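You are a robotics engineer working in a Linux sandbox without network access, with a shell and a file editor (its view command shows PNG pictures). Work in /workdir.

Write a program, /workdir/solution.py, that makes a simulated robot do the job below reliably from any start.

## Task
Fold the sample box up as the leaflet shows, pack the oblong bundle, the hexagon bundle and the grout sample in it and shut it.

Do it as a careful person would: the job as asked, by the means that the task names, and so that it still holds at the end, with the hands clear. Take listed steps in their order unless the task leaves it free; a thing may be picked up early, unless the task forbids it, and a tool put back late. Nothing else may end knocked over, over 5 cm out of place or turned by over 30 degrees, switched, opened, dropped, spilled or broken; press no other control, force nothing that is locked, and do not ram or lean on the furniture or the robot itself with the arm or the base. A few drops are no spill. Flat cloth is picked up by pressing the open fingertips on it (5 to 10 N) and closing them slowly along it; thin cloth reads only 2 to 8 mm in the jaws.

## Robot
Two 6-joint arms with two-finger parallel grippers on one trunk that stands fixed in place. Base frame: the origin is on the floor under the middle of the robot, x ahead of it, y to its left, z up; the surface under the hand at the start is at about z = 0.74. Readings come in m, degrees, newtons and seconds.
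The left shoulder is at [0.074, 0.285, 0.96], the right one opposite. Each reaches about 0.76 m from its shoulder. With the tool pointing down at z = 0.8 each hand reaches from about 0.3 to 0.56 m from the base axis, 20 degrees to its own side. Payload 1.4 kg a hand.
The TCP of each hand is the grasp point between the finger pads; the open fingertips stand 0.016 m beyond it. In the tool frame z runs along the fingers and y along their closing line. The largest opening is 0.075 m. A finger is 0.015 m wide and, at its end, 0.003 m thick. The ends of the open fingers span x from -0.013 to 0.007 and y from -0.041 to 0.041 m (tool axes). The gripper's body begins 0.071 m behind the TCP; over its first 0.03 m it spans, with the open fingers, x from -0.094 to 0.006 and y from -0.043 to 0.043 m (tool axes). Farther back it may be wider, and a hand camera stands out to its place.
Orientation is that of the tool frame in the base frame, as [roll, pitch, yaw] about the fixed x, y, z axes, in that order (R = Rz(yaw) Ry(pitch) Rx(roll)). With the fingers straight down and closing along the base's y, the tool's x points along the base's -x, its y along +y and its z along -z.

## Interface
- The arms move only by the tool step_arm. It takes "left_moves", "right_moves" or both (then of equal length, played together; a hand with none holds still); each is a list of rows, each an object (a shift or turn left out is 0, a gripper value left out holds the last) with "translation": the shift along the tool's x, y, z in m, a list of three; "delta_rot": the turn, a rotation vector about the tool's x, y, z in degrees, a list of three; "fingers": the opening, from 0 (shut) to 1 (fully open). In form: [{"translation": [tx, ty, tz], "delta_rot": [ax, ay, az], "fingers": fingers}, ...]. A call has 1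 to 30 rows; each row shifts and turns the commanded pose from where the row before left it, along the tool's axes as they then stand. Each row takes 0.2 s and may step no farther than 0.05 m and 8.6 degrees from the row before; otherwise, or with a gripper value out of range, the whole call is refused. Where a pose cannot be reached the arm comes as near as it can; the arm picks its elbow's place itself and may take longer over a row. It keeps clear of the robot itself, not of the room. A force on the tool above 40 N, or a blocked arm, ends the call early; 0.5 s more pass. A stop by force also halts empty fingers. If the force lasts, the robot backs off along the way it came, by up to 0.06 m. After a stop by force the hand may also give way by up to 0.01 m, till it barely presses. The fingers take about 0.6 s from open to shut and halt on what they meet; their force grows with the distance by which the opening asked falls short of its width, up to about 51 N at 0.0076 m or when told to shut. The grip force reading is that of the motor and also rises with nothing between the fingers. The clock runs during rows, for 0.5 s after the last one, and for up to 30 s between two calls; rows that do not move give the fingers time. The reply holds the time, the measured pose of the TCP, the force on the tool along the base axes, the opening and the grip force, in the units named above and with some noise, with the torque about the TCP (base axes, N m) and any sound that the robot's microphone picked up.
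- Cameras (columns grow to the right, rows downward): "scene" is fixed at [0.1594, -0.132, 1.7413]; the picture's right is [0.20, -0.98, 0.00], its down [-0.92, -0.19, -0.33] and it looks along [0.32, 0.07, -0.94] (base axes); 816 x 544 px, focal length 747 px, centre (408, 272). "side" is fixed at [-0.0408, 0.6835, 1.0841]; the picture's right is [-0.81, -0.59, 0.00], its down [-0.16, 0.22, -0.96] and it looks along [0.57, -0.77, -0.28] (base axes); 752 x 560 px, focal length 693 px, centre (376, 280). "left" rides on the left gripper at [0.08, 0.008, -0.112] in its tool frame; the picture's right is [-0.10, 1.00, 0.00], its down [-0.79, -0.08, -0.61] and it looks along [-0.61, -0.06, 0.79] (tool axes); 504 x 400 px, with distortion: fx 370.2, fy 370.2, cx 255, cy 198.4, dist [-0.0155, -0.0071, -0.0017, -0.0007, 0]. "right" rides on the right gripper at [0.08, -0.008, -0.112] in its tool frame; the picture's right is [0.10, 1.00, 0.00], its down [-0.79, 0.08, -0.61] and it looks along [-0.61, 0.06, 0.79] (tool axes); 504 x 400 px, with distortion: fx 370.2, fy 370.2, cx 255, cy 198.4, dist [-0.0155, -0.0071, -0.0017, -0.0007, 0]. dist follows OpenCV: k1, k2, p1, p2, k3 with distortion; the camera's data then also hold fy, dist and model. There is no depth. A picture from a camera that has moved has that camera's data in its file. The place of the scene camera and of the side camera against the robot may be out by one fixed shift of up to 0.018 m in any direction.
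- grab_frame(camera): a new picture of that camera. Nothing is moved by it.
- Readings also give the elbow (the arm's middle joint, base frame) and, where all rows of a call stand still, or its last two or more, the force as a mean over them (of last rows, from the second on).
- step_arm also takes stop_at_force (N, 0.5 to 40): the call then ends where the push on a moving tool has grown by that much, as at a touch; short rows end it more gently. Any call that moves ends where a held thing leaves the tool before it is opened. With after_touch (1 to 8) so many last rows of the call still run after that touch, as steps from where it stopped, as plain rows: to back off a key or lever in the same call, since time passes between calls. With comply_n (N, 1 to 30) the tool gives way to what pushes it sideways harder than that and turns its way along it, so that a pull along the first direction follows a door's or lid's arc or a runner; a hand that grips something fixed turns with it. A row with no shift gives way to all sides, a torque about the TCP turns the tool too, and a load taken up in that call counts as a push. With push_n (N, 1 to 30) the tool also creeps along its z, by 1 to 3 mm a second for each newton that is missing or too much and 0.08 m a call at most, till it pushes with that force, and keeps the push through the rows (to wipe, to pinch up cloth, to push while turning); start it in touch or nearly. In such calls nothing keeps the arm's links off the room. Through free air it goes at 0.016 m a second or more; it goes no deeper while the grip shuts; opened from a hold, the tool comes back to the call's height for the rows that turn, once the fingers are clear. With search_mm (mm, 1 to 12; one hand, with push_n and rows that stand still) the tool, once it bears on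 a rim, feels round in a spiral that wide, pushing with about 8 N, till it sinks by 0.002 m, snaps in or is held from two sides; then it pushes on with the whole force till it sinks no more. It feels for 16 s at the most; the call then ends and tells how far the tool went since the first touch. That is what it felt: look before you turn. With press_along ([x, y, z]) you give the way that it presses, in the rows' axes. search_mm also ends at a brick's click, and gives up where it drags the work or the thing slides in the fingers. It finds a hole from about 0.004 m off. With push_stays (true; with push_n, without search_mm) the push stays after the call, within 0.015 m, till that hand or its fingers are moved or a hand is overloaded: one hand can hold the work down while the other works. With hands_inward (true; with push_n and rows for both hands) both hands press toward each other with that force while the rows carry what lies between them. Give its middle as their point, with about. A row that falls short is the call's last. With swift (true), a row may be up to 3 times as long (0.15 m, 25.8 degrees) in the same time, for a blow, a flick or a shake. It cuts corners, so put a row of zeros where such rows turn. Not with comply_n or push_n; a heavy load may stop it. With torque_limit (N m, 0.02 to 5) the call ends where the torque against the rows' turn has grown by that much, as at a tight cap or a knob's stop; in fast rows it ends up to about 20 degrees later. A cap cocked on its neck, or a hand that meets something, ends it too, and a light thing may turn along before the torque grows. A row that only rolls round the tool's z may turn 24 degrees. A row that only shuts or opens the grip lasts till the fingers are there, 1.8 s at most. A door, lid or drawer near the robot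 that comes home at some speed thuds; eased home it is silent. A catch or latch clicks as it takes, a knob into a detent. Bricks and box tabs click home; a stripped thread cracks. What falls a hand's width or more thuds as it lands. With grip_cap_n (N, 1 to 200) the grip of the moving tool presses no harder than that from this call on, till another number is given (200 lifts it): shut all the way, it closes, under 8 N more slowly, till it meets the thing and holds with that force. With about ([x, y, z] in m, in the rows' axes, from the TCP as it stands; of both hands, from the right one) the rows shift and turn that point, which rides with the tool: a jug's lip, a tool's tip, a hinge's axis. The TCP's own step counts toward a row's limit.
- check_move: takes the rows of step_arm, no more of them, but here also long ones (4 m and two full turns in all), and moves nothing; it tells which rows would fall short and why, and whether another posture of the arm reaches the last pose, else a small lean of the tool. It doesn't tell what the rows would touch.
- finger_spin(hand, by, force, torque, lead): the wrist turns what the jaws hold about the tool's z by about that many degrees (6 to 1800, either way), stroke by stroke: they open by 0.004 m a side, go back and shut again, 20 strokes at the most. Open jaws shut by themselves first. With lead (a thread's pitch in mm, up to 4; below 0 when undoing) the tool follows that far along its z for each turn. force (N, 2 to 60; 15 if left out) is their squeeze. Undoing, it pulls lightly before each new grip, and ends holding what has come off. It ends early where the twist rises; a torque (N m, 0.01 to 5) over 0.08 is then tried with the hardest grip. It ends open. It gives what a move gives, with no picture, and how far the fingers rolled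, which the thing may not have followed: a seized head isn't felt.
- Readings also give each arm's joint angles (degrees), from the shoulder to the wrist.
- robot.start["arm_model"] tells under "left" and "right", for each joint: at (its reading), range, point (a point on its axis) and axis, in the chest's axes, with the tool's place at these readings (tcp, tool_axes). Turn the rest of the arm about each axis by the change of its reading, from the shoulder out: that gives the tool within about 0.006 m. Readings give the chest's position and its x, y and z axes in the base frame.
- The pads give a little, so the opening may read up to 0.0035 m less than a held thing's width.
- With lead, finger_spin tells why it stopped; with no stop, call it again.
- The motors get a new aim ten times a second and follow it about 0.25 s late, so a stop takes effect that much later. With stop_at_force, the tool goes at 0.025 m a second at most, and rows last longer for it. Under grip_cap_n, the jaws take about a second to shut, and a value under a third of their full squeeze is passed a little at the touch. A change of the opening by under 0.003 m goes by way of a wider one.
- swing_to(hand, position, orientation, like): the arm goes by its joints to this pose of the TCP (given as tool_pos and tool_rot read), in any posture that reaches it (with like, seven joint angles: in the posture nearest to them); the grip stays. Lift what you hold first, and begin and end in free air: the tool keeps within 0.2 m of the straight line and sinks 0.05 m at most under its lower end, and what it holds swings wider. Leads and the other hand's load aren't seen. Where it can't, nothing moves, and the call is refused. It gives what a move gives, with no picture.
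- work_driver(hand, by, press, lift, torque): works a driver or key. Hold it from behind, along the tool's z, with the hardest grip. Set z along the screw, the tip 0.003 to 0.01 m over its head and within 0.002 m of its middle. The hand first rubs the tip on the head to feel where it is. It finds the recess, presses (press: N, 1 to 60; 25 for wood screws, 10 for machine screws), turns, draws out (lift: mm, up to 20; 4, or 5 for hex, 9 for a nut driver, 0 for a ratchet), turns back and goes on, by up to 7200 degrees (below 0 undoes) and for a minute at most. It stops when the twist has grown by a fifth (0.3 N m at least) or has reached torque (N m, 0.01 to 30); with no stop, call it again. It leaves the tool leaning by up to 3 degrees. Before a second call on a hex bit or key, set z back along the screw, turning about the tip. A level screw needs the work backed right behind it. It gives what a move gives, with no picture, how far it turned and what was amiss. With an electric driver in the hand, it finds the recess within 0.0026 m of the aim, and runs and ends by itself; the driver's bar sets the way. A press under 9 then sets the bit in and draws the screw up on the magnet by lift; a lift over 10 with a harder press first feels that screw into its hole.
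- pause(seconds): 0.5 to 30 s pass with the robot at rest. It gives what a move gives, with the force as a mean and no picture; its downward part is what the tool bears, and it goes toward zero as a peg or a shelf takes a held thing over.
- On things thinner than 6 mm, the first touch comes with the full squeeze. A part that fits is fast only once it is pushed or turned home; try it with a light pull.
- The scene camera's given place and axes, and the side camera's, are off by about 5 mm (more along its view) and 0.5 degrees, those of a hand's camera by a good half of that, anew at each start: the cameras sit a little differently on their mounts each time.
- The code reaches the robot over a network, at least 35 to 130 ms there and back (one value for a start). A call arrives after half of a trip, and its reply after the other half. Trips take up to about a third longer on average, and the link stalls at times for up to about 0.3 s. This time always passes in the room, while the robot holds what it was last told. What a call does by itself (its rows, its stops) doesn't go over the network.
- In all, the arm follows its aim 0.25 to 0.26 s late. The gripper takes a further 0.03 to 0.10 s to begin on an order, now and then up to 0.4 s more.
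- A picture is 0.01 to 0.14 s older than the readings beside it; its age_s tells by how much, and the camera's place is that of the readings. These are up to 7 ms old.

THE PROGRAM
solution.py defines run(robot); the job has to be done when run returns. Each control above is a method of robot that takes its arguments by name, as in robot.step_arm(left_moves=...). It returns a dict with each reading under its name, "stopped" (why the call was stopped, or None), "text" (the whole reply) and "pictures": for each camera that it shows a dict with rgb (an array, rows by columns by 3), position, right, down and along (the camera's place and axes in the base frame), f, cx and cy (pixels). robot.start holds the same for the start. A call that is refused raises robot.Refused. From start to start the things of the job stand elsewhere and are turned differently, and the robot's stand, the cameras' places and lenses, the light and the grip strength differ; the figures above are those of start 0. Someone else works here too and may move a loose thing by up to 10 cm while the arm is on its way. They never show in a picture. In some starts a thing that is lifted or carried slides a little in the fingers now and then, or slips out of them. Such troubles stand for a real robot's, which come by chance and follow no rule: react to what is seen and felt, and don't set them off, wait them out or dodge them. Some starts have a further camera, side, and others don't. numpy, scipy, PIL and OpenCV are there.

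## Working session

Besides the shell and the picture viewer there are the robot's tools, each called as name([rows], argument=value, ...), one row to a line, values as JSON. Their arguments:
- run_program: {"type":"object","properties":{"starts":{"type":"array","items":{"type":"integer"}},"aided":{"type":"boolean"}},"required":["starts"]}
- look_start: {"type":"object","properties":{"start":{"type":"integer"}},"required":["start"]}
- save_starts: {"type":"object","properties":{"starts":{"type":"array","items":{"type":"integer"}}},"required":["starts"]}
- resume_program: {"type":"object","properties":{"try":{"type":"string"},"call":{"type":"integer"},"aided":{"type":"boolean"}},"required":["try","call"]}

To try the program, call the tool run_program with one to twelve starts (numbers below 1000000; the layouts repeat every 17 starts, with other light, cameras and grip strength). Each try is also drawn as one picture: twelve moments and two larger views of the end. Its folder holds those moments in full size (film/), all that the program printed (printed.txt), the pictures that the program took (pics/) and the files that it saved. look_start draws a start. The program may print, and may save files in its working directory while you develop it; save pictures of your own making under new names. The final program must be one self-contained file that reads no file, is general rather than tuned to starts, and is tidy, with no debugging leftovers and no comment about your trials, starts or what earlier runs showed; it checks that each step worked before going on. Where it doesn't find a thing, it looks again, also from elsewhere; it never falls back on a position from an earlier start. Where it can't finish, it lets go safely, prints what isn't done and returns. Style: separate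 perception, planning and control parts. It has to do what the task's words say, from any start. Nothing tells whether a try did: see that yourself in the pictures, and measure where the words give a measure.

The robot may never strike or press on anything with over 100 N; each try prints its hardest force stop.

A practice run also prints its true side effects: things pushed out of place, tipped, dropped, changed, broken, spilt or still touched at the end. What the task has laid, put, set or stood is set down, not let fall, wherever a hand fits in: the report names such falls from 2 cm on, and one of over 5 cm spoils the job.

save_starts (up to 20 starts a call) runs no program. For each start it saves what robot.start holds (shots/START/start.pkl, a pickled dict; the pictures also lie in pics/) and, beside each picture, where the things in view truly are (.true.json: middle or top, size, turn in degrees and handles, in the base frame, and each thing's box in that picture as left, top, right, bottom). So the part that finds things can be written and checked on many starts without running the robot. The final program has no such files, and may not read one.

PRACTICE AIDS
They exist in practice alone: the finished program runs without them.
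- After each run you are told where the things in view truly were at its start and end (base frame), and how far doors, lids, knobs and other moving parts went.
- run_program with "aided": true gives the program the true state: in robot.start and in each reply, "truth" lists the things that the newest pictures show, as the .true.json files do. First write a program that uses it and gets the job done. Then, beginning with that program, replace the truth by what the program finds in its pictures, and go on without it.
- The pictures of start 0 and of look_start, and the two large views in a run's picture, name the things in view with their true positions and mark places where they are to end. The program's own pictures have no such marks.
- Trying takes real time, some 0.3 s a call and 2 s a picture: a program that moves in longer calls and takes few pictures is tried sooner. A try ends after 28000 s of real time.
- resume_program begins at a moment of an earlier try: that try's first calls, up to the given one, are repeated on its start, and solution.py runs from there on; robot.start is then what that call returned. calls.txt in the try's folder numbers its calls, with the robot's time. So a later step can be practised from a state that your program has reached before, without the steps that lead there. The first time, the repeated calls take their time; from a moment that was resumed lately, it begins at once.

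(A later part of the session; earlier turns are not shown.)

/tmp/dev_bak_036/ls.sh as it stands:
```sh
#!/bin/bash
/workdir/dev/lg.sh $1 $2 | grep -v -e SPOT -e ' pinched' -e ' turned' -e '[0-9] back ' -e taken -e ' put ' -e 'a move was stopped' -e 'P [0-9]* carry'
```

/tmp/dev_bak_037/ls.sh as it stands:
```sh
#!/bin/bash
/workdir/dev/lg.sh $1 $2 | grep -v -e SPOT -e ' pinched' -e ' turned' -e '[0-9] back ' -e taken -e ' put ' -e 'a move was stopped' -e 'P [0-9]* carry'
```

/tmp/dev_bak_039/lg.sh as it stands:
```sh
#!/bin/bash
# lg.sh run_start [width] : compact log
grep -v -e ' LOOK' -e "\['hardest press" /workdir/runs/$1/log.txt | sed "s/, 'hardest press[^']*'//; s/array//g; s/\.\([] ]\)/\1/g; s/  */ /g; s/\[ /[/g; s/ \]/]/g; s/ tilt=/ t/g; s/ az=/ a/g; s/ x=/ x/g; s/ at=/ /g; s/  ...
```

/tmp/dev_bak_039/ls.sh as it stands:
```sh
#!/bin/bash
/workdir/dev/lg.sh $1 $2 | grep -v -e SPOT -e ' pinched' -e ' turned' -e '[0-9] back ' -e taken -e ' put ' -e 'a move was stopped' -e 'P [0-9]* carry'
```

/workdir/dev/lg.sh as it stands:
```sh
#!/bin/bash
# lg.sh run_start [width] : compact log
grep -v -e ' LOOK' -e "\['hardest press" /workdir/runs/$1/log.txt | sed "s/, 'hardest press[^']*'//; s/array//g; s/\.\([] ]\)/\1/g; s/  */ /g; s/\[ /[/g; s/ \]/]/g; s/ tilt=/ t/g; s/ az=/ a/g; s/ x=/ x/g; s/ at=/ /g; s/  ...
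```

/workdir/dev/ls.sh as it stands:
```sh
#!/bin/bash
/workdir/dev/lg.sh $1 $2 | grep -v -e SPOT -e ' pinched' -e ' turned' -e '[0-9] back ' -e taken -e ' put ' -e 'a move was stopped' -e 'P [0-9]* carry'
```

run_program(starts=[0,8,11,1,7], aided=true)

```text
start 0: the program ran to its end; ended at 727 s after 511 calls; force stops 0; side effects: none; picture: runs/040_start0/film.png
truly, at the start (base frame, m): sample box middle [0.415, -0.011, 0.741], turned 27.0 degrees; oblong bundle middle [0.444, -0.365, 0.75], turned -12.0 degrees; sample box inside top [0.415, -0.009, 0.743], turned 27.0 degrees; hexagon bundle middle [0.358, -0.232, 0.75], turned 76.0 degrees; grout sample middle [0.57, -0.247, 0.755], turned -47.0 degrees; sample box left back ear middle [0.263, 0.033, 0.741], turned to 0.0 degrees (shut 90.0, open 0.0); sample box back wall middle [0.368, 0.085, 0.741], turned to -0.0 degrees (shut 90.0, open 0.0); sample box left lid wing middle [0.225, 0.132, 0.741], turned to 0.0 degrees (shut 90.0, open 0.0); sample box left side middle [0.311, -0.063, 0.741], turned to 0.0 degrees (shut 90.0, open 0.0); sample box lid middle [0.322, 0.177, 0.741], turned to -0.0 degrees (shut 90.0, open 0.0); sample box left front ear middle [0.359, -0.159, 0.741], turned to -0.0 degrees (shut 90.0, open 0.0); sample box right back ear middle [0.472, 0.137, 0.741], turned to 0.0 degrees (shut 90.0, open 0.0); sample box lid flap middle [0.278, 0.264, 0.741], turned to 0.0 degrees (shut 90.0, open 0.0); sample box right lid wing middle [0.416, 0.227, 0.741], turned to 0.0 degrees (shut 90.0, open 0.0); sample box front wall middle [0.463, -0.107, 0.741], turned to -0.0 degrees (shut 90.0, open 0.0); sample box right side middle [0.52, 0.042, 0.741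], turned to 0.0 degrees (shut 90.0, open 0.0)
truly, at the end (base frame, m): sample box middle [0.359, 0.026, 0.741], turned -3.0 degrees; oblong bundle middle [0.444, -0.365, 0.75], turned -12.0 degrees; sample box inside top [0.359, 0.028, 0.743], turned -3.0 degrees; hexagon bundle middle [0.331, -0.432, 0.75], turned 41.0 degrees; grout sample middle [0.553, -0.395, 0.755], turned -55.0 degrees; sample box inner wall middle [0.354, -0.067, 0.799], turned to 78.7 degrees (shut 90.0, open 0.0); sample box wall top middle [0.353, -0.089, 0.785], turned to 22.5 degrees (shut 90.0, open 0.0); sample box left back ear middle [0.299, 0.108, 0.768], turned to 87.6 degrees (shut 90.0, open 0.0); sample box left front ear middle [0.292, -0.05, 0.768], turned to 88.9 degrees (shut 90.0, open 0.0); sample box front wall middle [0.354, -0.072, 0.762], turned to 51.3 degrees (shut 90.0, open 0.0); sample box back wall middle [0.364, 0.133, 0.742], turned to 0.0 degrees (shut 90.0, open 0.0); sample box right back ear middle [0.426, 0.102, 0.768], turned to 88.5 degrees (shut 90.0, open 0.0); sample box left side middle [0.267, 0.03, 0.767], turned to 88.9 degrees (shut 90.0, open 0.0); sample box right front ear middle [0.418, -0.056, 0.768], turned to 88.2 degrees (shut 90.0, open 0.0); sample box right side middle [0.451, 0.021, 0.767], turned to 87.9 degrees (shut 90.0, open 0.0); sample box lid middle [0.368, 0.235, 0.742], turned to -0.0 degrees (shut 90.0, open 0.0)
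truly, parts that move: sample box left back ear turns from 90 (shut) to 0 (open) degrees: 0 at the start, -34.8 to 149.5 on the way, 87.6 at the end; sample box back wall turns from 90 (shut) to 0 (open) degrees: -0 at the start, -3.7 to 2.9 on the way, 0 at the end; sample box left lid wing turns from 90 (shut) to 0 (open) degrees: 0 at the start, 0 to 0 on the way, 0 at the end; sample box left side turns from 90 (shut) to 0 (open) degrees: 0 at the start, 0 to 148.4 on the way, 88.9 at the end; sample box lid turns from 90 (shut) to 0 (open) degrees: -0 at the start, -0.2 to 3 on the way, -0 at the end; sample box left front ear turns from 90 (shut) to 0 (open) degrees: -0 at the start, -34.8 to 150.4 on the way, 88.9 at the end; sample box right back ear turns from 90 (shut) to 0 (open) degrees: 0 at the start, -27.9 to 150.1 on the way, 88.5 at the end; sample box lid flap turns from 90 (shut) to 0 (open) degrees: 0 at the start, 0 to 0 on the way, 0 at the end

start 8: the program ran to its end; ended at 1282 s after 994 calls; force stops 0; side effects: none; picture: runs/040_start8/film.png
truly, at the start (base frame, m): sample box middle [0.395, 0.108, 0.741], turned 39.0 degrees; oblong bundle middle [0.495, -0.144, 0.75], turned -123.0 degrees; sample box inside top [0.394, 0.11, 0.743], turned 39.0 degrees; hexagon bundle middle [0.321, -0.141, 0.75], turned 14.0 degrees; grout sample middle [0.515, -0.251, 0.755], turned -102.0 degrees; sample box left side middle [0.304, 0.035, 0.741], turned to 0.0 degrees (shut 90.0, open 0.0); sample box left back ear middle [0.237, 0.118, 0.741], turned to 0.0 degrees (shut 90.0, open 0.0); sample box back wall middle [0.328, 0.192, 0.741], turned to -0.0 degrees (shut 90.0, open 0.0); sample box left front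 ear middle [0.371, -0.049, 0.741], turned to -0.0 degrees (shut 90.0, open 0.0); sample box front wall middle [0.462, 0.024, 0.741], turned to -0.0 degrees (shut 90.0, open 0.0); sample box wall top middle [0.48, 0.002, 0.741], turned to -0.0 degrees (shut 90.0, open 0.0); sample box right side middle [0.487, 0.181, 0.741], turned to -0.0 degrees (shut 90.0, open 0.0); sample box left lid wing middle [0.179, 0.208, 0.741], turned to 0.0 degrees (shut 90.0, open 0.0); sample box inner wall middle [0.498, -0.02, 0.741], turned to -0.0 degrees (shut 90.0, open 0.0); sample box lid middle [0.264, 0.272, 0.741], turned to -0.0 degrees (shut 90.0, open 0.0); sample box right back ear middle [0.42, 0.265, 0.741], turned to 0.0 degrees (shut 90.0, open 0.0)
truly, at the end (base frame, m): sample box middle [0.388, -0.093, 0.741], turned 11.0 degrees; oblong bundle middle [0.42, -0.074, 0.753], turned -80.0 degrees; sample box inside top [0.388, -0.091, 0.743], turned 11.0 degrees; hexagon bundle middle [0.347, -0.063, 0.753], turned 31.0 degrees; grout sample middle [0.357, -0.122, 0.758], turned 68.0 degrees; sample box back wall middle [0.373, -0.012, 0.767], turned to 87.7 degrees (shut 90.0, open 0.0); sample box right back ear middle [0.436, -0.005, 0.767], turned to 89.5 degrees (shut 90.0, open 0.0); sample box left back ear middle [0.312, -0.027, 0.767], turned to 89.5 degrees (shut 90.0, open 0.0); sample box wall top middle [0.402, -0.17, 0.792], turned to 91.6 degrees (shut 90.0, open 0.0); sample box lid middle [0.387, -0.086, 0.789], turned to 94.6 degrees (shut 90.0, open 0.0); sample box inner wall middle [0.402, -0.167, 0.767], turned to 87.6 degrees (shut 90.0, open 0.0); sample box front wall middle [0.403, -0.174, 0.767], turned to 89.4 degrees (shut 90.0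, open 0.0); sample box lid flap middle [0.401, -0.162, 0.765], turned to 85.1 degrees (shut 90.0, open 0.0); sample box left front ear middle [0.341, -0.182, 0.767], turned to 89.6 degrees (shut 90.0, open 0.0); sample box right front ear middle [0.463, -0.159, 0.767], turned to 89.6 degrees (shut 90.0, open 0.0); sample box right lid wing middle [0.469, -0.073, 0.77], turned to 99.7 degrees (shut 90.0, open 0.0)
truly, parts that move: sample box left side turns from 90 (shut) to 0 (open) degrees: 0 at the start, 0 to 151.5 on the way, 89.8 at the end; sample box left back ear turns from 90 (shut) to 0 (open) degrees: 0 at the start, -47.7 to 150.2 on the way, 89.5 at the end; sample box back wall turns from 90 (shut) to 0 (open) degrees: -0 at the start, -1.2 to 90.5 on the way, 87.7 at the end; sample box left front ear turns from 90 (shut) to 0 (open) degrees: -0 at the start, -42.3 to 149.7 on the way, 89.6 at the end; sample box front wall turns from 90 (shut) to 0 (open) degrees: -0 at the start, -0.3 to 90.5 on the way, 89.4 at the end; sample box wall top turns from 90 (shut) to 0 (open) degrees: -0 at the start, -0 to 97.5 on the way, 91.6 at the end; sample box right side turns from 90 (shut) to 0 (open) degrees: -0 at the start, -0 to 159.6 on the way, 90 at the end; sample box left lid wing turns from 90 (shut) to 0 (open) degrees: 0 at the start, 0 to 166.5 on the way, 99.6 at the end

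start 11: the program ran to its end; ended at 1638 s after 1244 calls; force stops 2, the hardest at 40 N; side effects: none; picture: runs/040_start11/film.png
truly, at the start (base frame, m): sample box middle [0.436, 0.076, 0.741], turned 16.0 degrees; oblong bundle middle [0.489, -0.234, 0.75], turned -14.0 degrees; sample box inside top [0.435, 0.078, 0.743], turned 16.0 degrees; hexagon bundle middle [0.333, -0.143, 0.75], turned 58.0 degrees; grout sample middle [0.676, -0.193, 0.755], turned -45.0 degrees; sample box left side middle [0.323, 0.044, 0.741], turned to 0.0 degrees (shut 90.0, open 0.0); sample box left back ear middle [0.294, 0.147, 0.741], turned to 0.0 degrees (shut 90.0, open 0.0); sample box left front ear middle [0.353, -0.059, 0.741], turned to -0.0 degrees (shut 90.0, open 0.0); sample box back wall middle [0.406, 0.179, 0.741], turned to -0.0 degrees (shut 90.0, open 0.0); sample box inner wall middle [0.481, -0.082, 0.741], turned to -0.0 degrees (shut 90.0, open 0.0); sample box wall top middle [0.473, -0.055, 0.741], turned to -0.0 degrees (shut 90.0, open 0.0); sample box left lid wing middle [0.275, 0.251, 0.741], turned to 0.0 degrees (shut 90.0, open 0.0); sample box front wall middle [0.465, -0.027, 0.741], turned to -0.0 degrees (shut 90.0, open 0.0); sample box lid middle [0.379, 0.277, 0.741], turned to 0.0 degrees (shut 90.0, open 0.0); sample box right side middle [0.548, 0.108, 0.741], turned to 0.0 degrees (shut 90.0, open 0.0); sample box right back ear middle [0.519, 0.211, 0.741], turned to 0.0 degrees (shut 90.0, open 0.0)
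truly, at the end (base frame, m): sample box middle [0.402, -0.096, 0.741], turned 10.0 degrees; oblong bundle middle [0.436, -0.077, 0.753], turned 100.0 degrees; sample box inside top [0.401, -0.095, 0.743], turned 10.0 degrees; hexagon bundle middle [0.358, -0.063, 0.753], turned 139.0 degrees; grout sample middle [0.371, -0.125, 0.758], turned -78.0 degrees; sample box wall top middle [0.416, -0.174, 0.792], turned to 92.8 degrees (shut 90.0, open 0.0); sample box front wall middle [0.416, -0.177, 0.767], turned to 89.5 degrees (shut 90.0, open 0.0); sample box left front ear middle [0.354, -0.185, 0.767], turned to 89.6 degrees (shut 90.0, open 0.0); sample box inner wall middle [0.415, -0.17, 0.767], turned to 86.4 degrees (shut 90.0, open 0.0); sample box left lid wing middle [0.282, 0.097, 0.766], turned to 102.5 degrees (shut 90.0, open 0.0); sample box right lid wing middle [0.446, 0.127, 0.767], turned to 98.4 degrees (shut 90.0, open 0.0); sample box lid middle [0.364, 0.109, 0.747], turned to -3.3 degrees (shut 90.0, open 0.0); sample box right front ear middle [0.477, -0.162, 0.767], turned to 89.6 degrees (shut 90.0, open 0.0); sample box lid flap middle [0.347, 0.204, 0.756], turned to 18.6 degrees (shut 90.0, open 0.0); sample box left back ear middle [0.325, -0.03, 0.767], turned to 88.1 degrees (shut 90.0, open 0.0); sample box right back ear middle [0.449, -0.007, 0.767], turned to 88.3 degrees (shut 90.0, open 0.0)
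truly, parts that move: sample box left side turns from 90 (shut) to 0 (open) degrees: 0 at the start, 0 to 160.1 on the way, 89.5 at the end; sample box left back ear turns from 90 (shut) to 0 (open) degrees: 0 at the start, -76 to 150 on the way, 88.1 at the end; sample box left front ear turns from 90 (shut) to 0 (open) degrees: -0 at the start, -76 to 150 on the way, 89.6 at the end; sample box back wall turns from 90 (shut) to 0 (open) degrees: -0 at the start, -1.1 to 49.7 on the way, 4.5 at the end; sample box inner wall turns from 90 (shut) to 0 (open) degrees: -0 at the start, -0.1 to 109.6 on the way, 86.4 at the end; sample box wall top turns from 90 (shut) to 0 (open) degrees: -0 at the start, -0.1 to 97.4 on the way, 92.8 at the end; sample box left lid wing turns from 90 (shut) to 0 (open) degrees: 0 at the start, 0 to 171.7 on the way, 102.5 at the end; sample box front wall turns from 90 (shut) to 0 (open) degrees: -0 at the start, -0.3 to 90.5 on the way, 89.5 at the end

start 1: the program ran to its end; ended at 1346 s after 907 calls; force stops 2, the hardest at 40 N; side effects: none; picture: runs/040_start1/film.png
truly, at the start (base frame, m): sample box middle [0.468, 0.131, 0.741], turned -18.0 degrees; oblong bundle middle [0.649, -0.332, 0.75], turned 0.0 degrees; sample box inside top [0.469, 0.133, 0.743], turned -18.0 degrees; hexagon bundle middle [0.409, -0.141, 0.75], turned 158.0 degrees; grout sample middle [0.619, -0.149, 0.755], turned 9.0 degrees; sample box left front ear middle [0.324, 0.064, 0.741], turned to -0.0 degrees (shut 90.0, open 0.0); sample box left side middle [0.357, 0.167, 0.741], turned to 0.0 degrees (shut 90.0, open 0.0); sample box front wall middle [0.436, 0.029, 0.741], turned to -0.0 degrees (shut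 90.0, open 0.0); sample box wall top middle [0.427, 0.002, 0.741], turned to -0.0 degrees (shut 90.0, open 0.0); sample box inner wall middle [0.418, -0.025, 0.741], turned to -0.0 degrees (shut 90.0, open 0.0); sample box left back ear middle [0.389, 0.269, 0.741], turned to 0.0 degrees (shut 90.0, open 0.0); sample box back wall middle [0.501, 0.234, 0.741], turned to -0.0 degrees (shut 90.0, open 0.0); sample box right front ear middle [0.547, -0.007, 0.741], turned to -0.0 degrees (shut 90.0, open 0.0); sample box right side middle [0.58, 0.096, 0.741], turned to 0.0 degrees (shut 90.0, open 0.0); sample box left lid wing middle [0.431, 0.366, 0.741], turned to 0.0 degrees (shut 90.0, open 0.0); sample box right back ear middle [0.612, 0.198, 0.741], turned to 0.0 degrees (shut 90.0, open 0.0)
truly, at the end (base frame, m): sample box middle [0.435, -0.073, 0.741], turned -1.0 degrees; oblong bundle middle [0.649, -0.332, 0.75], turned 0.0 degrees; sample box inside top [0.435, -0.072, 0.743], turned -1.0 degrees; hexagon bundle middle [0.484, -0.391, 0.75], turned -178.0 degrees; grout sample middle [0.359, -0.391, 0.755], turned -1.0 degrees; sample box wall top middle [0.433, -0.152, 0.793], turned to 88.5 degrees (shut 90.0, open 0.0); sample box inner wall middle [0.433, -0.148, 0.768], turned to 90.7 degrees (shut 90.0, open 0.0); sample box front wall middle [0.433, -0.155, 0.767], turned to 89.4 degrees (shut 90.0, open 0.0); sample box left front ear middle [0.371, -0.151, 0.767], turned to 89.6 degrees (shut 90.0, open 0.0); sample box right front ear middle [0.496, -0.153, 0.767], turned to 89.6 degrees (shut 90.0, open 0.0); sample box left side middle [0.344, -0.072, 0.767], turned to 90.7 degrees (shut 90.0, open 0.0); sample box right side middle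 [0.527, -0.075, 0.767], turned to 89.1 degrees (shut 90.0, open 0.0); sample box left back ear middle [0.374, 0.007, 0.767], turned to 87.7 degrees (shut 90.0, open 0.0); sample box lid flap middle [0.44, 0.229, 0.766], turned to 36.2 degrees (shut 90.0, open 0.0); sample box right back ear middle [0.5, 0.005, 0.767], turned to 87.9 degrees (shut 90.0, open 0.0); sample box lid middle [0.438, 0.136, 0.749], turned to -3.1 degrees (shut 90.0, open 0.0)
truly, parts that move: sample box left front ear turns from 90 (shut) to 0 (open) degrees: -0 at the start, -74.6 to 150.7 on the way, 89.6 at the end; sample box left side turns from 90 (shut) to 0 (open) degrees: 0 at the start, 0 to 159.7 on the way, 90.7 at the end; sample box front wall turns from 90 (shut) to 0 (open) degrees: -0 at the start, -0.3 to 90.6 on the way, 89.4 at the end; sample box wall top turns from 90 (shut) to 0 (open) degrees: -0 at the start, -0 to 90.1 on the way, 88.5 at the end; sample box inner wall turns from 90 (shut) to 0 (open) degrees: -0 at the start, -0 to 121.3 on the way, 90.7 at the end; sample box left back ear turns from 90 (shut) to 0 (open) degrees: 0 at the start, -74.6 to 149.4 on the way, 87.7 at the end; sample box back wall turns from 90 (shut) to 0 (open) degrees: -0 at the start, -4.3 to 48.8 on the way, 5.4 at the end; sample box right front ear turns from 90 (shut) to 0 (open) degrees: -0 at the start, -14 to 150.1 on the way, 89.6 at the end

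start 7: the program ran to its end; ended at 978 s after 680 calls; force stops 0; side effects: none; picture: runs/040_start7/film.png
truly, at the start (base frame, m): sample box middle [0.443, 0.143, 0.741], turned -9.0 degrees; oblong bundle middle [0.386, -0.288, 0.75], turned -101.0 degrees; sample box inside top [0.443, 0.145, 0.743], turned -9.0 degrees; hexagon bundle middle [0.457, -0.166, 0.75], turned 74.0 degrees; grout sample middle [0.518, -0.301, 0.755], turned 31.0 degrees; sample box left front ear middle [0.311, 0.056, 0.741], turned to -0.0 degrees (shut 90.0, open 0.0); sample box left side middle [0.328, 0.162, 0.741], turned to 0.0 degrees (shut 90.0, open 0.0); sample box front wall middle [0.426, 0.038, 0.741], turned to -0.0 degrees (shut 90.0, open 0.0); sample box wall top middle [0.422, 0.009, 0.741], turned to -0.0 degrees (shut 90.0, open 0.0); sample box inner wall middle [0.417, -0.019, 0.741], turned to -0.0 degrees (shut 90.0, open 0.0); sample box left back ear middle [0.345, 0.267, 0.741], turned to 0.0 degrees (shut 90.0, open 0.0); sample box right front ear middle [0.542, 0.019, 0.741], turned to -0.0 degrees (shut 90.0, open 0.0); sample box back wall middle [0.46, 0.249, 0.741], turned to -0.0 degrees (shut 90.0, open 0.0); sample box right side middle [0.559, 0.125, 0.741], turned to 0.0 degrees (shut 90.0, open 0.0); sample box right back ear middle [0.576, 0.23, 0.741], turned to 0.0 degrees (shut 90.0, open 0.0); sample box left lid wing middle [0.372, 0.37, 0.741], turned to 0.0 degrees (shut 90.0, open 0.0)
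truly, at the end (base frame, m): sample box middle [0.398, -0.022, 0.741], turned -7.0 degrees; oblong bundle middle [0.513, -0.29, 0.751], turned -99.0 degrees; sample box inside top [0.398, -0.02, 0.743], turned -7.0 degrees; hexagon bundle middle [0.389, -0.412, 0.75], turned 1.0 degrees; grout sample middle [0.491, -0.423, 0.755], turned 101.0 degrees; sample box inner wall middle [0.387, -0.114, 0.801], turned to 66.6 degrees (shut 90.0, open 0.0); sample box wall top middle [0.385, -0.135, 0.785], turned to 31.8 degrees (shut 90.0, open 0.0); sample box left back ear middle [0.344, 0.064, 0.768], turned to 87.5 degrees (shut 90.0, open 0.0); sample box left front ear middle [0.326, -0.093, 0.768], turned to 89.4 degrees (shut 90.0, open 0.0); sample box front wall middle [0.386, -0.119, 0.762], turned to 51.2 degrees (shut 90.0, open 0.0); sample box left side middle [0.307, -0.011, 0.767], turned to 88.2 degrees (shut 90.0, open 0.0); sample box right front ear middle [0.452, -0.109, 0.768], turned to 87.7 degrees (shut 90.0, open 0.0); sample box back wall middle [0.411, 0.084, 0.741], turned to 0.0 degrees (shut 90.0, open 0.0); sample box right back ear middle [0.471, 0.049, 0.768], turned to 87.3 degrees (shut 90.0, open 0.0); sample box right side middle [0.49, -0.033, 0.767], turned to 87.2 degrees (shut 90.0, open 0.0); sample box left lid wing middle [0.318, 0.202, 0.742], turned to 0.0 degrees (shut 90.0, open 0.0)
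truly, parts that move: sample box left front ear turns from 90 (shut) to 0 (open) degrees: -0 at the start, -28.5 to 151.2 on the way, 89.4 at the end; sample box left side turns from 90 (shut) to 0 (open) degrees: 0 at the start, 0 to 147 on the way, 88.2 at the end; sample box front wall turns from 90 (shut) to 0 (open) degrees: -0 at the start, -0.3 to 90.5 on the way, 51.2 at the end; sample box wall top turns from 90 (shut) to 0 (open) degrees: -0 at the start, -0 to 97 on the way, 31.8 at the end; sample box inner wall turns from 90 (shut) to 0 (open) degrees: -0 at the start, -0.1 to 112.7 on the way, 66.6 at the end; sample box left back ear turns from 90 (shut) to 0 (open) degrees: 0 at the start, -28.5 to 149.3 on the way, 87.5 at the end; sample box right front ear turns from 90 (shut) to 0 (open) degrees: -0 at the start, -26.2 to 148.4 on the way, 87.7 at the end; sample box back wall turns from 90 (shut) to 0 (open) degrees: -0 at the start, -1.4 to 3.1 on the way, 0 at the end
```

View /workdir/runs/040_start8/film.png

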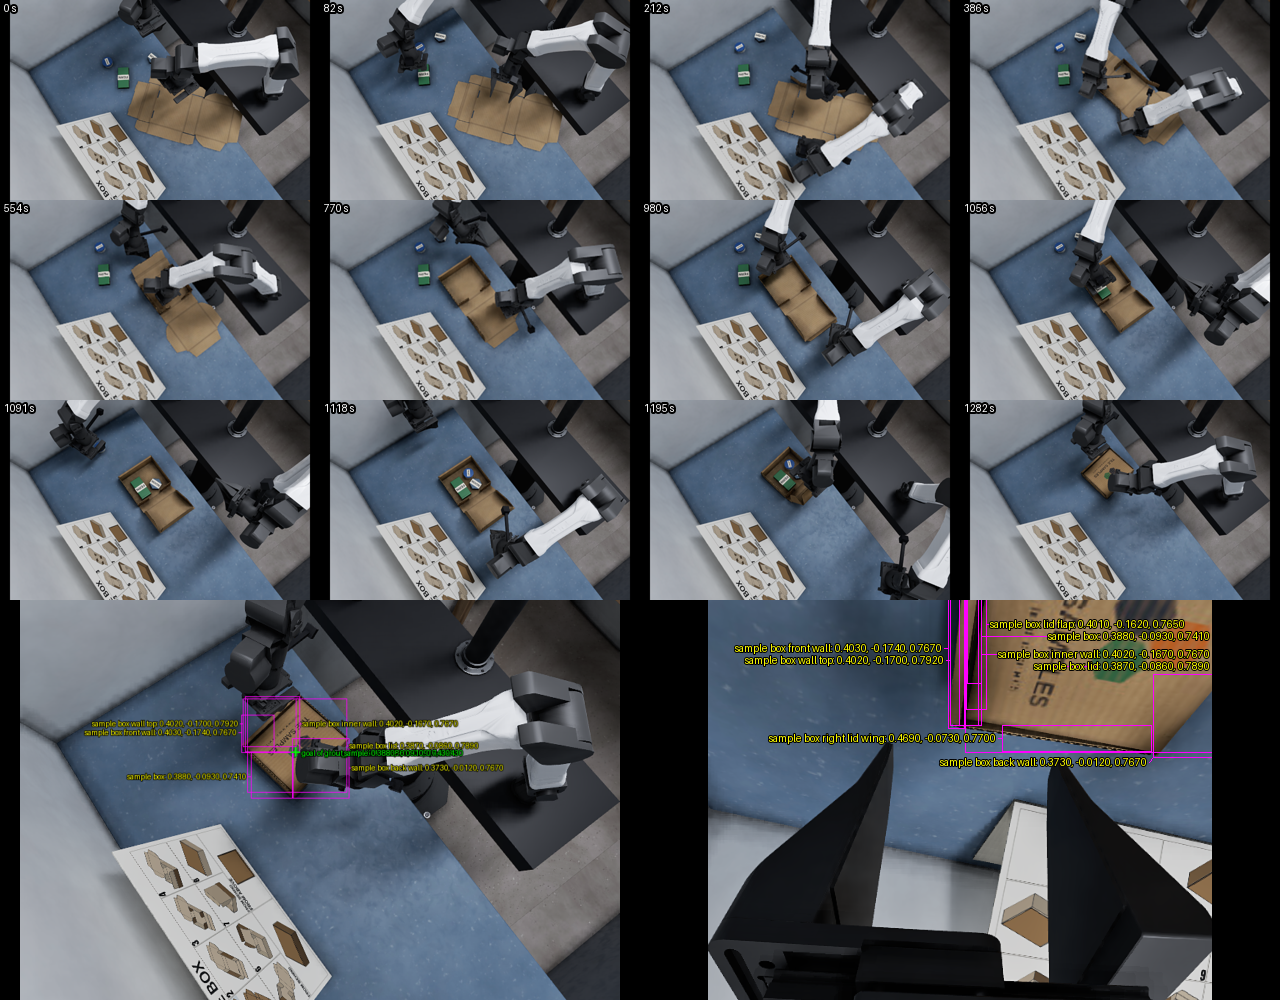

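```bash
cd /workdir; dev/ls.sh 040_start8 130 | sed -n '/DONE the flap/,$p' | grep -v "DONE pack" | cut -c1-120
```

```text
DONE the flap 617 t=935 front=89 top=91 inner=87 flap=62 near=90 nfe=89 nbe=88 nw=99 far=90 ffe=89 fbe=88 fw=99
P 617 lid lift 0.80 l 0.31 [-45 308 0] t38 a138 x-167 | r 0.07 [40 -20 3] t12 a120 x120
 630 lifted back=50 flap=58 lid=12 2 r: w=0.0 [-0 0 2]
DONE the back wall 639 t=967 front=89 top=91 inner=87 back=18 flap=62 near=90 nfe=89 nbe=88 nw=99 far=90 ffe=89 fbe=88 f
 674 over back=81 lid=10 2 r: w=0.0 [-3 2 1]
DONE the back wall 682 t=1022 front=89 top=91 inner=87 back=37 flap=62 near=90 nfe=89 nbe=88 nw=99 far=89 ffe=89 fbe=88 
P 764 raise 0.34 l 0.34 50.0 t24 a112 x-118 | -
 773 15/278 at 51 239 117 FF [-0 -0.1 0] miss -1 -3 -0 w0 | 40 0 62 100 100
 775 30/278 at 53 226 129 FF [0.1 -0.4 -0.1] miss -3 -1 -2 w0 | 45 1 62 100 100
 777 45/278 at 53 215 138 FF [0.1 -0.6 -0.2] miss -3 -1 -1 w0 | 49 1 62 100 100
 779 60/278 at 53 203 148 FF [0.1 -0.7 -0.2] miss -3 0 -1 w0 | 53 2 62 100 100
 781 75/278 at 52 191 157 FF [0.1 -0.8 -0.2] miss -2 1 -0 w0 | 56 2 62 100 100
 783 90/278 at 51 178 163 FF [0.1 -0.9 -0.2] miss -1 0 -0 w0 | 60 4 62 100 100
 785 105/278 at 49 163 169 FF [0.1 -1 -0.1] miss 1 2 0 w0 | 64 4 62 100 100
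 787 120/278 at 48 149 174 FF [0.1 -1.1 -0.1] miss 2 2 2 w0 | 68 4 62 100 100
 789 135/278 at 49 136 178 FF [0 -1 0.1] miss 1 1 1 w0 | 72 5 62 100 100
 791 150/278 at 48 120 181 FF [0 -1.2 0] miss 2 2 0 w0 | 76 6 62 100 100
 793 165/278 at 50 105 181 FF [0 -1.3 0] miss 0 2 2 w0 | 81 6 62 100 100
 795 180/278 at 48 90 182 FF [-0.1 -1.1 0.1] miss 2 2 1 w0 | 85 6 62 100 100
 797 195/278 at 49 76 182 FF [-0.1 -1 0.2] miss 1 1 2 w0 | 90 6 62 100 100
 799 210/278 at 49 62 183 FF [-0.1 -0.9 0.2] miss 1 -0 1 w0 | 90 11 62 100 100
 801 225/278 at 50 49 179 FF [-0.1 -0.9 0] miss -0 -2 2 w0 | 90 17 62 100 100
 803 240/278 at 49 35 172 FF [-0.1 -0.9 -0.1] miss 1 -2 4 w0 | 90 24 62 100 100
 805 253/278 at 49 23 167 FF [-0.2 -0.9 0.1] miss 1 -2 3 w0 | 90 29 62 100 100
 807 267/278 at 49 12 160 FF [-0.3 -0.9 0.1] miss 1 -3 3 w0 | 90 35 62 100 100
 809 278/278 at 49 3 154 FF [-0.3 -1 0.2] miss 1 -3 3 w0 | 90 40 62 100 100
 811 278/278 at 49 3 155 FF [-0.3 -1.2 0.3] miss 1 -3 2 w0 | 90 40 62 100 100
 814 over back=90 lid=40 2
P 820 slide [39 -10 10] 1 0.08 r 0.08 [-122 0 0] t9 a-89 x-90 | -
P 833 tuck 1.12 r 0.76 0.0 t21 a-180 x180 | l 0.36 0.0 t36 a90 x131
 841 15/241 at -1 165 150 FF [0 -1.3 0.5] miss 1 4 3 w75 | 50 21 62 100 100
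 843 27/241 at -0 154 157 FF [-0.1 -1.2 0.8] miss 0 4 1 w75 | 53 21 62 100 100
 845 40/241 at -0 142 161 FF [-0.1 -0.9 0.6] miss 0 3 1 w75 | 56 21 62 100 100
 847 54/241 at -0 130 165 FF [-0.2 -0.8 0.5] miss 0 1 1 w75 | 59 22 62 100 100
 849 69/241 at -1 116 168 FF [-0.2 -0.8 0.4] miss 1 1 1 w75 | 63 23 62 100 100
 851 84/241 at -1 101 170 FF [-0.2 -0.8 0.3] miss 1 1 1 w75 | 67 23 62 100 100
 853 99/241 at -1 87 170 FF [-0.2 -0.8 0.2] miss 1 0 1 w75 | 71 25 62 100 100
 855 114/241 at -1 71 170 FF [-0.2 -0.8 0.1] miss 1 1 1 w75 | 76 26 62 100 100
 857 129/241 at -1 57 169 FF [-0.2 -0.7 -0] miss 1 1 0 w75 | 80 27 62 nan 100
 860 144/241 at -1 44 166 FF [-0.2 -0.7 -0.2] miss 1 -1 -0 w75 | 83 29 62 nan 100
 863 159/241 at -1 29 162 FF [-0.2 -0.6 -0.3] miss 1 -1 0 w75 | 88 30 62 nan 100
 866 174/241 at -0 17 155 FF [-0.2 -0.5 -0.4] miss 0 -2 -0 w75 | 90 33 62 nan 100
 869 189/241 at -0 7 146 FF [-0.2 -0.5 -0.6] miss 0 -3 -1 w75 | 90 39 62 nan 100
 872 204/241 at -0 -4 135 FF [-0.1 -0.6 -0.7] miss 0 -3 -0 w75 | 90 47 62 nan 100
 875 219/241 at 1 -15 123 FF [-0.1 -0.6 -0.8] miss -1 -2 0 w75 | 90 55 62 nan 100
 878 234/241 at 1 -23 110 FF [-0.2 -0.5 -0.8] miss -1 -2 1 w75 | 90 62 62 nan 100
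 881 241/241 at 0 -26 104 FF [-0.2 -0.5 -0.8] miss -0 -2 1 w75 | 90 65 62 nan 100
 885 over 2
 894 7/58 at 1 -80 96 FF [-0 0 -1.8] miss -1 1 2 w53 | 90 68 65 100 nan
 897 14/58 at -1 -72 92 FF [-0.1 1.8 -2.4] miss 1 -2 2 w48 | 88 71 80 100 nan
 900 21/58 at -2 -63 90 FF [-0.2 3.8 -2] miss 2 -5 0 w43 | 88 70 102 100 nan
 903 25/58 at -2 -58 90 FF [-0.3 4.7 -1.1] miss 2 -6 -1 w39 | 88 70 114 100 100
 905 28/58 at -2 -55 90 FF [-0.4 4.7 -0.6] miss 2 -6 -2 w39 | 88 70 118 100 100
 907 30/58 at -2 -56 87 FF [-0.5 4.1 -0.5] miss 2 -6 -1 w39 | 88 71 118 100 nan
 910 32/58 at -3 -57 85 FF [-0.5 3.8 -0.2] miss 3 -6 -0 w39 | 88 71 117 100 nan
 913 35/58 at -3 -56 84 FF [-0.5 3.9 0.1] miss 3 -7 -2 w39 | 88 71 118 100 nan
 916 35/58 at -3 -56 82 FF [-0.4 3.8 -0.1] miss 3 -7 -1 w39 | 88 72 119 100 nan
 919 36/58 at -3 -56 81 FF [-0.4 3.8 0.1] miss 3 -7 -1 w39 | 88 72 119 100 nan
 922 37/58 at -2 -57 81 FF [-0.4 3.9 0.1] miss 2 -7 -1 w39 | 88 72 119 100 nan
 925 38/58 at -2 -57 81 FF [-0.4 3.9 0.2] miss 2 -7 -2 w39 | 88 72 119 100 nan
 928 39/58 at -2 -57 80 FF [-0.4 3.8 -0] miss 2 -7 -2 w39 | 88 72 119 100 nan
 931 39/58 at -3 -57 79 FF [-0.3 3.8 -0.2] miss 3 -7 -2 w39 | 88 72 119 100 nan
 934 40/58 at -3 -57 78 FF [-0.3 3.8 -0.3] miss 3 -7 -2 w39 | 88 72 119 100 nan
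 937 40/58 at -3 -57 78 FF [-0.3 3.8 -0.2] miss 3 -7 -2 w39 | 88 72 119 100 nan
 940 40/58 at -3 -57 78 FF [-0.3 3.8 -0.3] miss 3 -7 -2 w39 | 88 72 119 100 nan
 943 40/58 at -3 -57 78 FF [-0.3 3.8 -0.3] miss 3 -7 -2 w39 | 88 72 119 100 nan
 946 40/58 at -3 -57 78 FF [-0.4 3.8 -0.3] miss 3 -7 -2 w39 | 88 72 119 100 nan
 949 41/58 at -3 -57 77 FF [-0.4 3.8 -0.3] miss 3 -7 -2 w39 | 88 72 119 100 nan
 952 41/58 at -3 -57 77 FF [-0.4 3.8 -0.2] miss 3 -7 -1 w39 | 88 72 119 100 nan
 955 41/58 at -3 -57 77 FF [-0.4 3.8 -0.2] miss 3 -7 -1 w39 | 88 72 119 100 nan
 958 41/58 at -3 -57 77 FF [-0.4 3.8 -0] miss 3 -7 -2 w39 | 88 72 119 100 nan
 961 41/58 at -3 -57 77 FF [-0.4 3.8 0] miss 3 -7 -2 w39 | 88 72 119 100 nan
 964 41/58 at -3 -57 77 FF [-0.4 3.9 0.1] miss 3 -7 -2 w39 | 88 72 119 100 nan
 967 41/58 at -3 -57 76 FF [-0.4 3.9 0.1] miss 3 -8 -0 w39 | 88 72 119 100 nan
 971 tucked back=88 flap=119 lid=72 2 l: w=0.0 [-3 -1 7] r: w=39.0 [4 -7 -1]
 973 8/23 at -3 -37 64 FF [0 -0.1 -3.4] miss 3 -1 6 w57 | 90 86 93 100 nan
 976 12/23 at -5 -38 61 FF [-0.6 -0.6 -1.7] miss 5 -0 4 w63 | 89 89 90 100 nan
 979 18/23 at -5 -39 56 FF [-1 -0.7 -0.5] miss 5 0 4 w63 | 89 92 88 100 nan
 982 23/23 at -6 -39 52 FF [-1.3 -0.8 0.3] miss 6 1 2 w63 | 89 93 86 100 nan
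 986 pressed flap=86 lid=93 2 l: w=0.0 [-7 -4 8] r: w=62.6 [5 1 2]
DONE shutting the lid 994 t=1278 front=89 top=91 inner=87 back=87 lid=94 flap=85 near=89 nfe=89 nbe=89 nw=99 far=89 ffe=
```

```bash
cd /workdir; for s in 0 7; do echo == $s; dev/ls.sh 040_start$s 130 | sed -n '/DONE the front wall [0-9]/,$p' | cut -c1-135; done
```

```text
== 0
DONE the front wall 336 t=546 front=35 top=2 inner=16 near=88 nfe=88 nbe=88 far=87 ffe=87 fbe=88
P 336 roll 1.00 r 0.33 -40.0 t22 a-87 x-180 | l 0.63 [-20 55 3] t0 a-180 x-150
 369 tucked far=90 front=89 inner=57 top=97 0 l: w=0.1 [3 -0 2] r: w=25.6 [2 -1 -4]
 372 closed far=90 front=89 inner=66 top=94 0 l: w=0.1 [3 -0 2] r: w=19.9 [3 -5 -7]
 376 borne front=89 inner=96 top=75 0 l: w=0.1 [3 -0 2] r: w=14.1 [6 -2 -18]
 379 squeezed front=89 inner=103 top=71 0 l: w=0.1 [3 -0 2] r: w=11.8 [6 -1 -18]
 382 borne front=90 inner=104 top=71 0 l: w=0.1 [3 -0 2] r: w=12.2 [8 -0 -14]
 385 squeezed front=90 inner=109 top=70 0 l: w=0.1 [3 -0 2] r: w=10.0 [8 1 -13]
 >> 386 ['stopped in row 3 (right hand): the arm was blocked']
REFIND [366.7 18.5 -0.2] [0.361, 0.001, 0.768] -1.0
P 389 roll 1.99 r 0.39 -40.0 t22 a-87 x-180 | l 0.87 [0 55 3] t24 a90 x-125
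 432 tucked far=90 front=79 inner=121 top=3 0 l: w=0.1 [2 -7 5] r: w=44.8 [2 -4 -7]
 435 closed far=91 front=82 inner=128 top=-3 0 l: w=0.1 [2 -6 4] r: w=43.7 [4 -15 -12]
 439 borne far=91 front=84 inner=131 near=91 top=-4 0 l: w=0.1 [2 -6 4] r: w=42.8 [7 -13 -19]
 442 squeezed far=91 front=84 inner=131 near=91 top=-4 0 l: w=0.1 [2 -6 4] r: w=42.7 [7 -13 -19]
 445 borne far=91 front=84 inner=131 near=91 top=-4 0 l: w=0.1 [2 -6 4] r: w=42.7 [9 -12 -16]
 448 squeezed far=91 front=84 inner=131 near=91 top=-5 0 l: w=0.1 [2 -6 4] r: w=42.7 [9 -12 -16]
 >> 449 ['stopped in row 3 (right hand): the arm was blocked']
P 452 roll 1.91 r 0.55 -28.0 t22 a-87 x-180 | l 0.70 [-20 55 3] t0 a-180 x-150
 496 tucked 0 l: w=0.1 [3 -9 2] r: w=74.9 [1 4 11]
 499 closed ffe=98 front=48 inner=100 nfe=94 0 l: w=0.1 [3 -9 2] r: w=46.6 [7 14 -6]
 503 borne far=90 ffe=91 front=45 inner=100 0 l: w=0.1 [2 -9 2] r: w=46.1 [11 18 -14]
 506 squeezed far=90 ffe=91 front=45 inner=100 0 l: w=0.1 [2 -9 2] r: w=46.1 [11 18 -14]
 >> 507 ['stopped in row 4 (right hand): the arm was blocked']
DONE the inner wall 511 t=722 front=51 top=22 inner=78 near=88 nfe=88 nbe=87 far=87 ffe=88 fbe=88
FAILURE the inner wall
== 7
DONE the front wall 486 t=767 front=33 top=7 inner=17 near=88 nfe=89 nbe=88 far=87 ffe=87 fbe=88
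P 486 roll 0.98 r 0.60 -40.0 t22 a-87 x-180 | l 0.17 [-20 40 3] t12 a180 x-149
 518 tucked far=90 front=89 inner=57 top=97 0 l: w=0.0 [-6 1 -1] r: w=25.2 [7 1 -1]
 521 closed far=90 front=89 inner=67 top=94 0 l: w=0.0 [-6 1 -1] r: w=19.5 [8 -5 -4]
 525 borne front=89 inner=97 top=74 0 l: w=0.0 [-6 1 -1] r: w=13.7 [10 -2 -12]
 528 squeezed ffe=90 front=89 inner=102 top=72 0 l: w=0.0 [-6 1 -1] r: w=11.9 [10 -1 -12]
 531 borne ffe=90 front=89 inner=103 top=71 0 l: w=0.0 [-6 1 -1] r: w=12.7 [12 -1 -9]
 534 squeezed ffe=90 front=90 inner=108 top=70 0 l: w=0.0 [-6 1 -1] r: w=11.1 [12 -1 -10]
 >> 535 ['stopped in row 3 (right hand): the arm was blocked']
REFIND [395.4 9.3 -0.6] [0.385, 0.025, 0.741] 2.0
P 538 roll 2.22 r 0.68 -40.0 t22 a-87 x-180 | l 0.81 [0 55 3] t24 a90 x-125
 581 tucked 0 l: w=0.0 [7 -8 1] r: w=74.9 [3 3 12]
 584 closed front=74 inner=108 near=92 nfe=117 top=8 0 l: w=0.0 [7 -8 1] r: w=50.2 [10 -7 -14]
 588 borne front=73 inner=110 near=92 nfe=116 top=6 0 l: w=0.0 [7 -8 1] r: w=50.1 [16 -7 -20]
 591 squeezed front=73 inner=110 near=92 nfe=115 top=6 0 l: w=0.0 [7 -8 1] r: w=50.0 [16 -7 -20]
 594 borne front=73 inner=113 near=92 nfe=114 top=4 0 l: w=0.0 [7 -8 1] r: w=49.9 [19 -7 -16]
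 597 squeezed front=73 inner=113 near=92 nfe=114 top=4 0 l: w=0.0 [7 -8 1] r: w=49.9 [19 -7 -15]
 >> 598 ['stopped in row 3 (right hand): the arm was blocked']
REFIND [388.2 15.7 1.6] [0.382, 0.034, 0.741] 3.0
P 601 slide [39 -4 -10] 1 0.17 r 0.17 [-122 0 0] t18 a-96 x-89 | -
REFIND [390 -40 -10] [0.401, -0.017, 0.742] -8.0
P 614 roll 2.01 r 0.60 -28.0 t22 a-87 x-180 | l 0.45 [-45 40 3] t12 a180 x-149
 659 tucked 0 l: w=0.0 [10 -7 -1] r: w=75.0 [-1 3 12]
 662 closed far=89 ffe=89 inner=86 near=88 nfe=96 top=36 0 l: w=0.0 [10 -5 -1] r: w=46.3 [7 18 -1]
 666 borne far=90 front=45 inner=82 near=90 nfe=91 top=42 0 l: w=0.0 [10 -5 -1] r: w=45.8 [11 22 -8]
 669 squeezed far=90 front=45 inner=82 near=90 top=42 0 l: w=0.0 [10 -5 -1] r: w=45.8 [11 22 -7]
 672 borne far=91 front=45 inner=82 near=90 nfe=92 top=42 0 l: w=0.0 [9 -5 -1] r: w=45.8 [12 23 -4]
 675 squeezed far=91 ffe=89 front=45 inner=82 near=90 nfe=92 top=42 0 l: w=0.0 [9 -5 -1] r: w=45.8 [12 23 -4]
 >> 676 ['stopped in row 3 (right hand): the arm was blocked']
DONE the inner wall 680 t=975 front=51 top=31 inner=66 near=88 nfe=89 nbe=87 far=87 ffe=87 fbe=87
FAILURE the inner wall
```

```bash
cd /workdir; for s in 1 11; do echo == $s; dev/ls.sh 040_start$s 150 | sed -n '/DONE the flap/,$p' | sed 's/front=.. top=.. inner=..//; s/near=.*//' | grep -v ' at .* FF' | cut -c1-150 | head -32; done
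```

```text
== 1
DONE the flap 749 t=1114  flap=60 
P 749 lid lift 0.75 l 0.26 [-45 308 0] t39 a136 x-166 | r 0.07 [40 -20 3] t12 a120 x120
 763 lifted back=49 flap=57 lid=13 2 r: w=0.3 [4 -7 3]
DONE the back wall 772 t=1146  back=17 flap=61 
 806 over back=10 2 r: w=0.3 [4 -4 2]
 850 over back=7 2 r: w=0.3 [3 -4 3]
 895 over 2 r: w=0.3 [4 -3 2]
the back wall: no way to reach the back
DONE the back wall 907 t=1342  back=23 lid=-3 flap=36 
FAILURE the back wall
== 11
DONE the flap 668 t=1017  flap=64 
P 668 lid lift 0.83 l 0.34 [-45 308 0] t36 a140 x-168 | r 0.07 [40 -20 3] t12 a-90 x-121
 682 lifted back=50 flap=59 lid=13 2 r: w=0.0 [1 -1 3]
DONE the back wall 691 t=1054  back=16 flap=64 
 725 over back=7 2 r: w=0.0 [2 1 2]
 770 over 2 r: w=0.0 [3 2 2]
DONE the back wall 778 t=1161  back=30 lid=-3 flap=22 
DONE packing the oblong bundle 804 t=1195  back=6 lid=-2 flap=22 
DONE packing the hexagon bundle 832 t=1225  back=6 lid=-2 flap=22 
DONE packing the grout sample 882 t=1285  back=6 lid=-2 flap=22 
P 882 raise 0.17 l 0.17 -50.0 t16 a90 x-137 | -
 958 over 2
P 964 slide [39 -10 10] 1 0.03 r 0.03 [-122 -55 0] t0 a-0 x-90 | -
P 979 tuck 2.12 r 2.11 -30.0 t14 a-180 x180 | l 0.02 -30.0 t0 a-180 x-150
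 1060 over back=5 2
 >> 1068 ['right OOR: row 3 (row 3: the arm would meet the other arm; short by 0.003 m and 4.0 degrees)']
P 1074 raise 0.23 l 0.23 0.0 t16 a90 x-137 | -
 1150 over 2
P 1156 tuck inf - | -
shutting the lid: no way to shut the lid
P 1159 raise 0.24 l 0.24 0.0 t16 a90 x-137 | -
 1234 over 2
P 1240 tuck inf - | -
shutting the lid: no way to shut the lid
DONE shutting the lid 1244 t=1635  back=4 lid=-3 flap=18 
FAILURE shutting the lid
```

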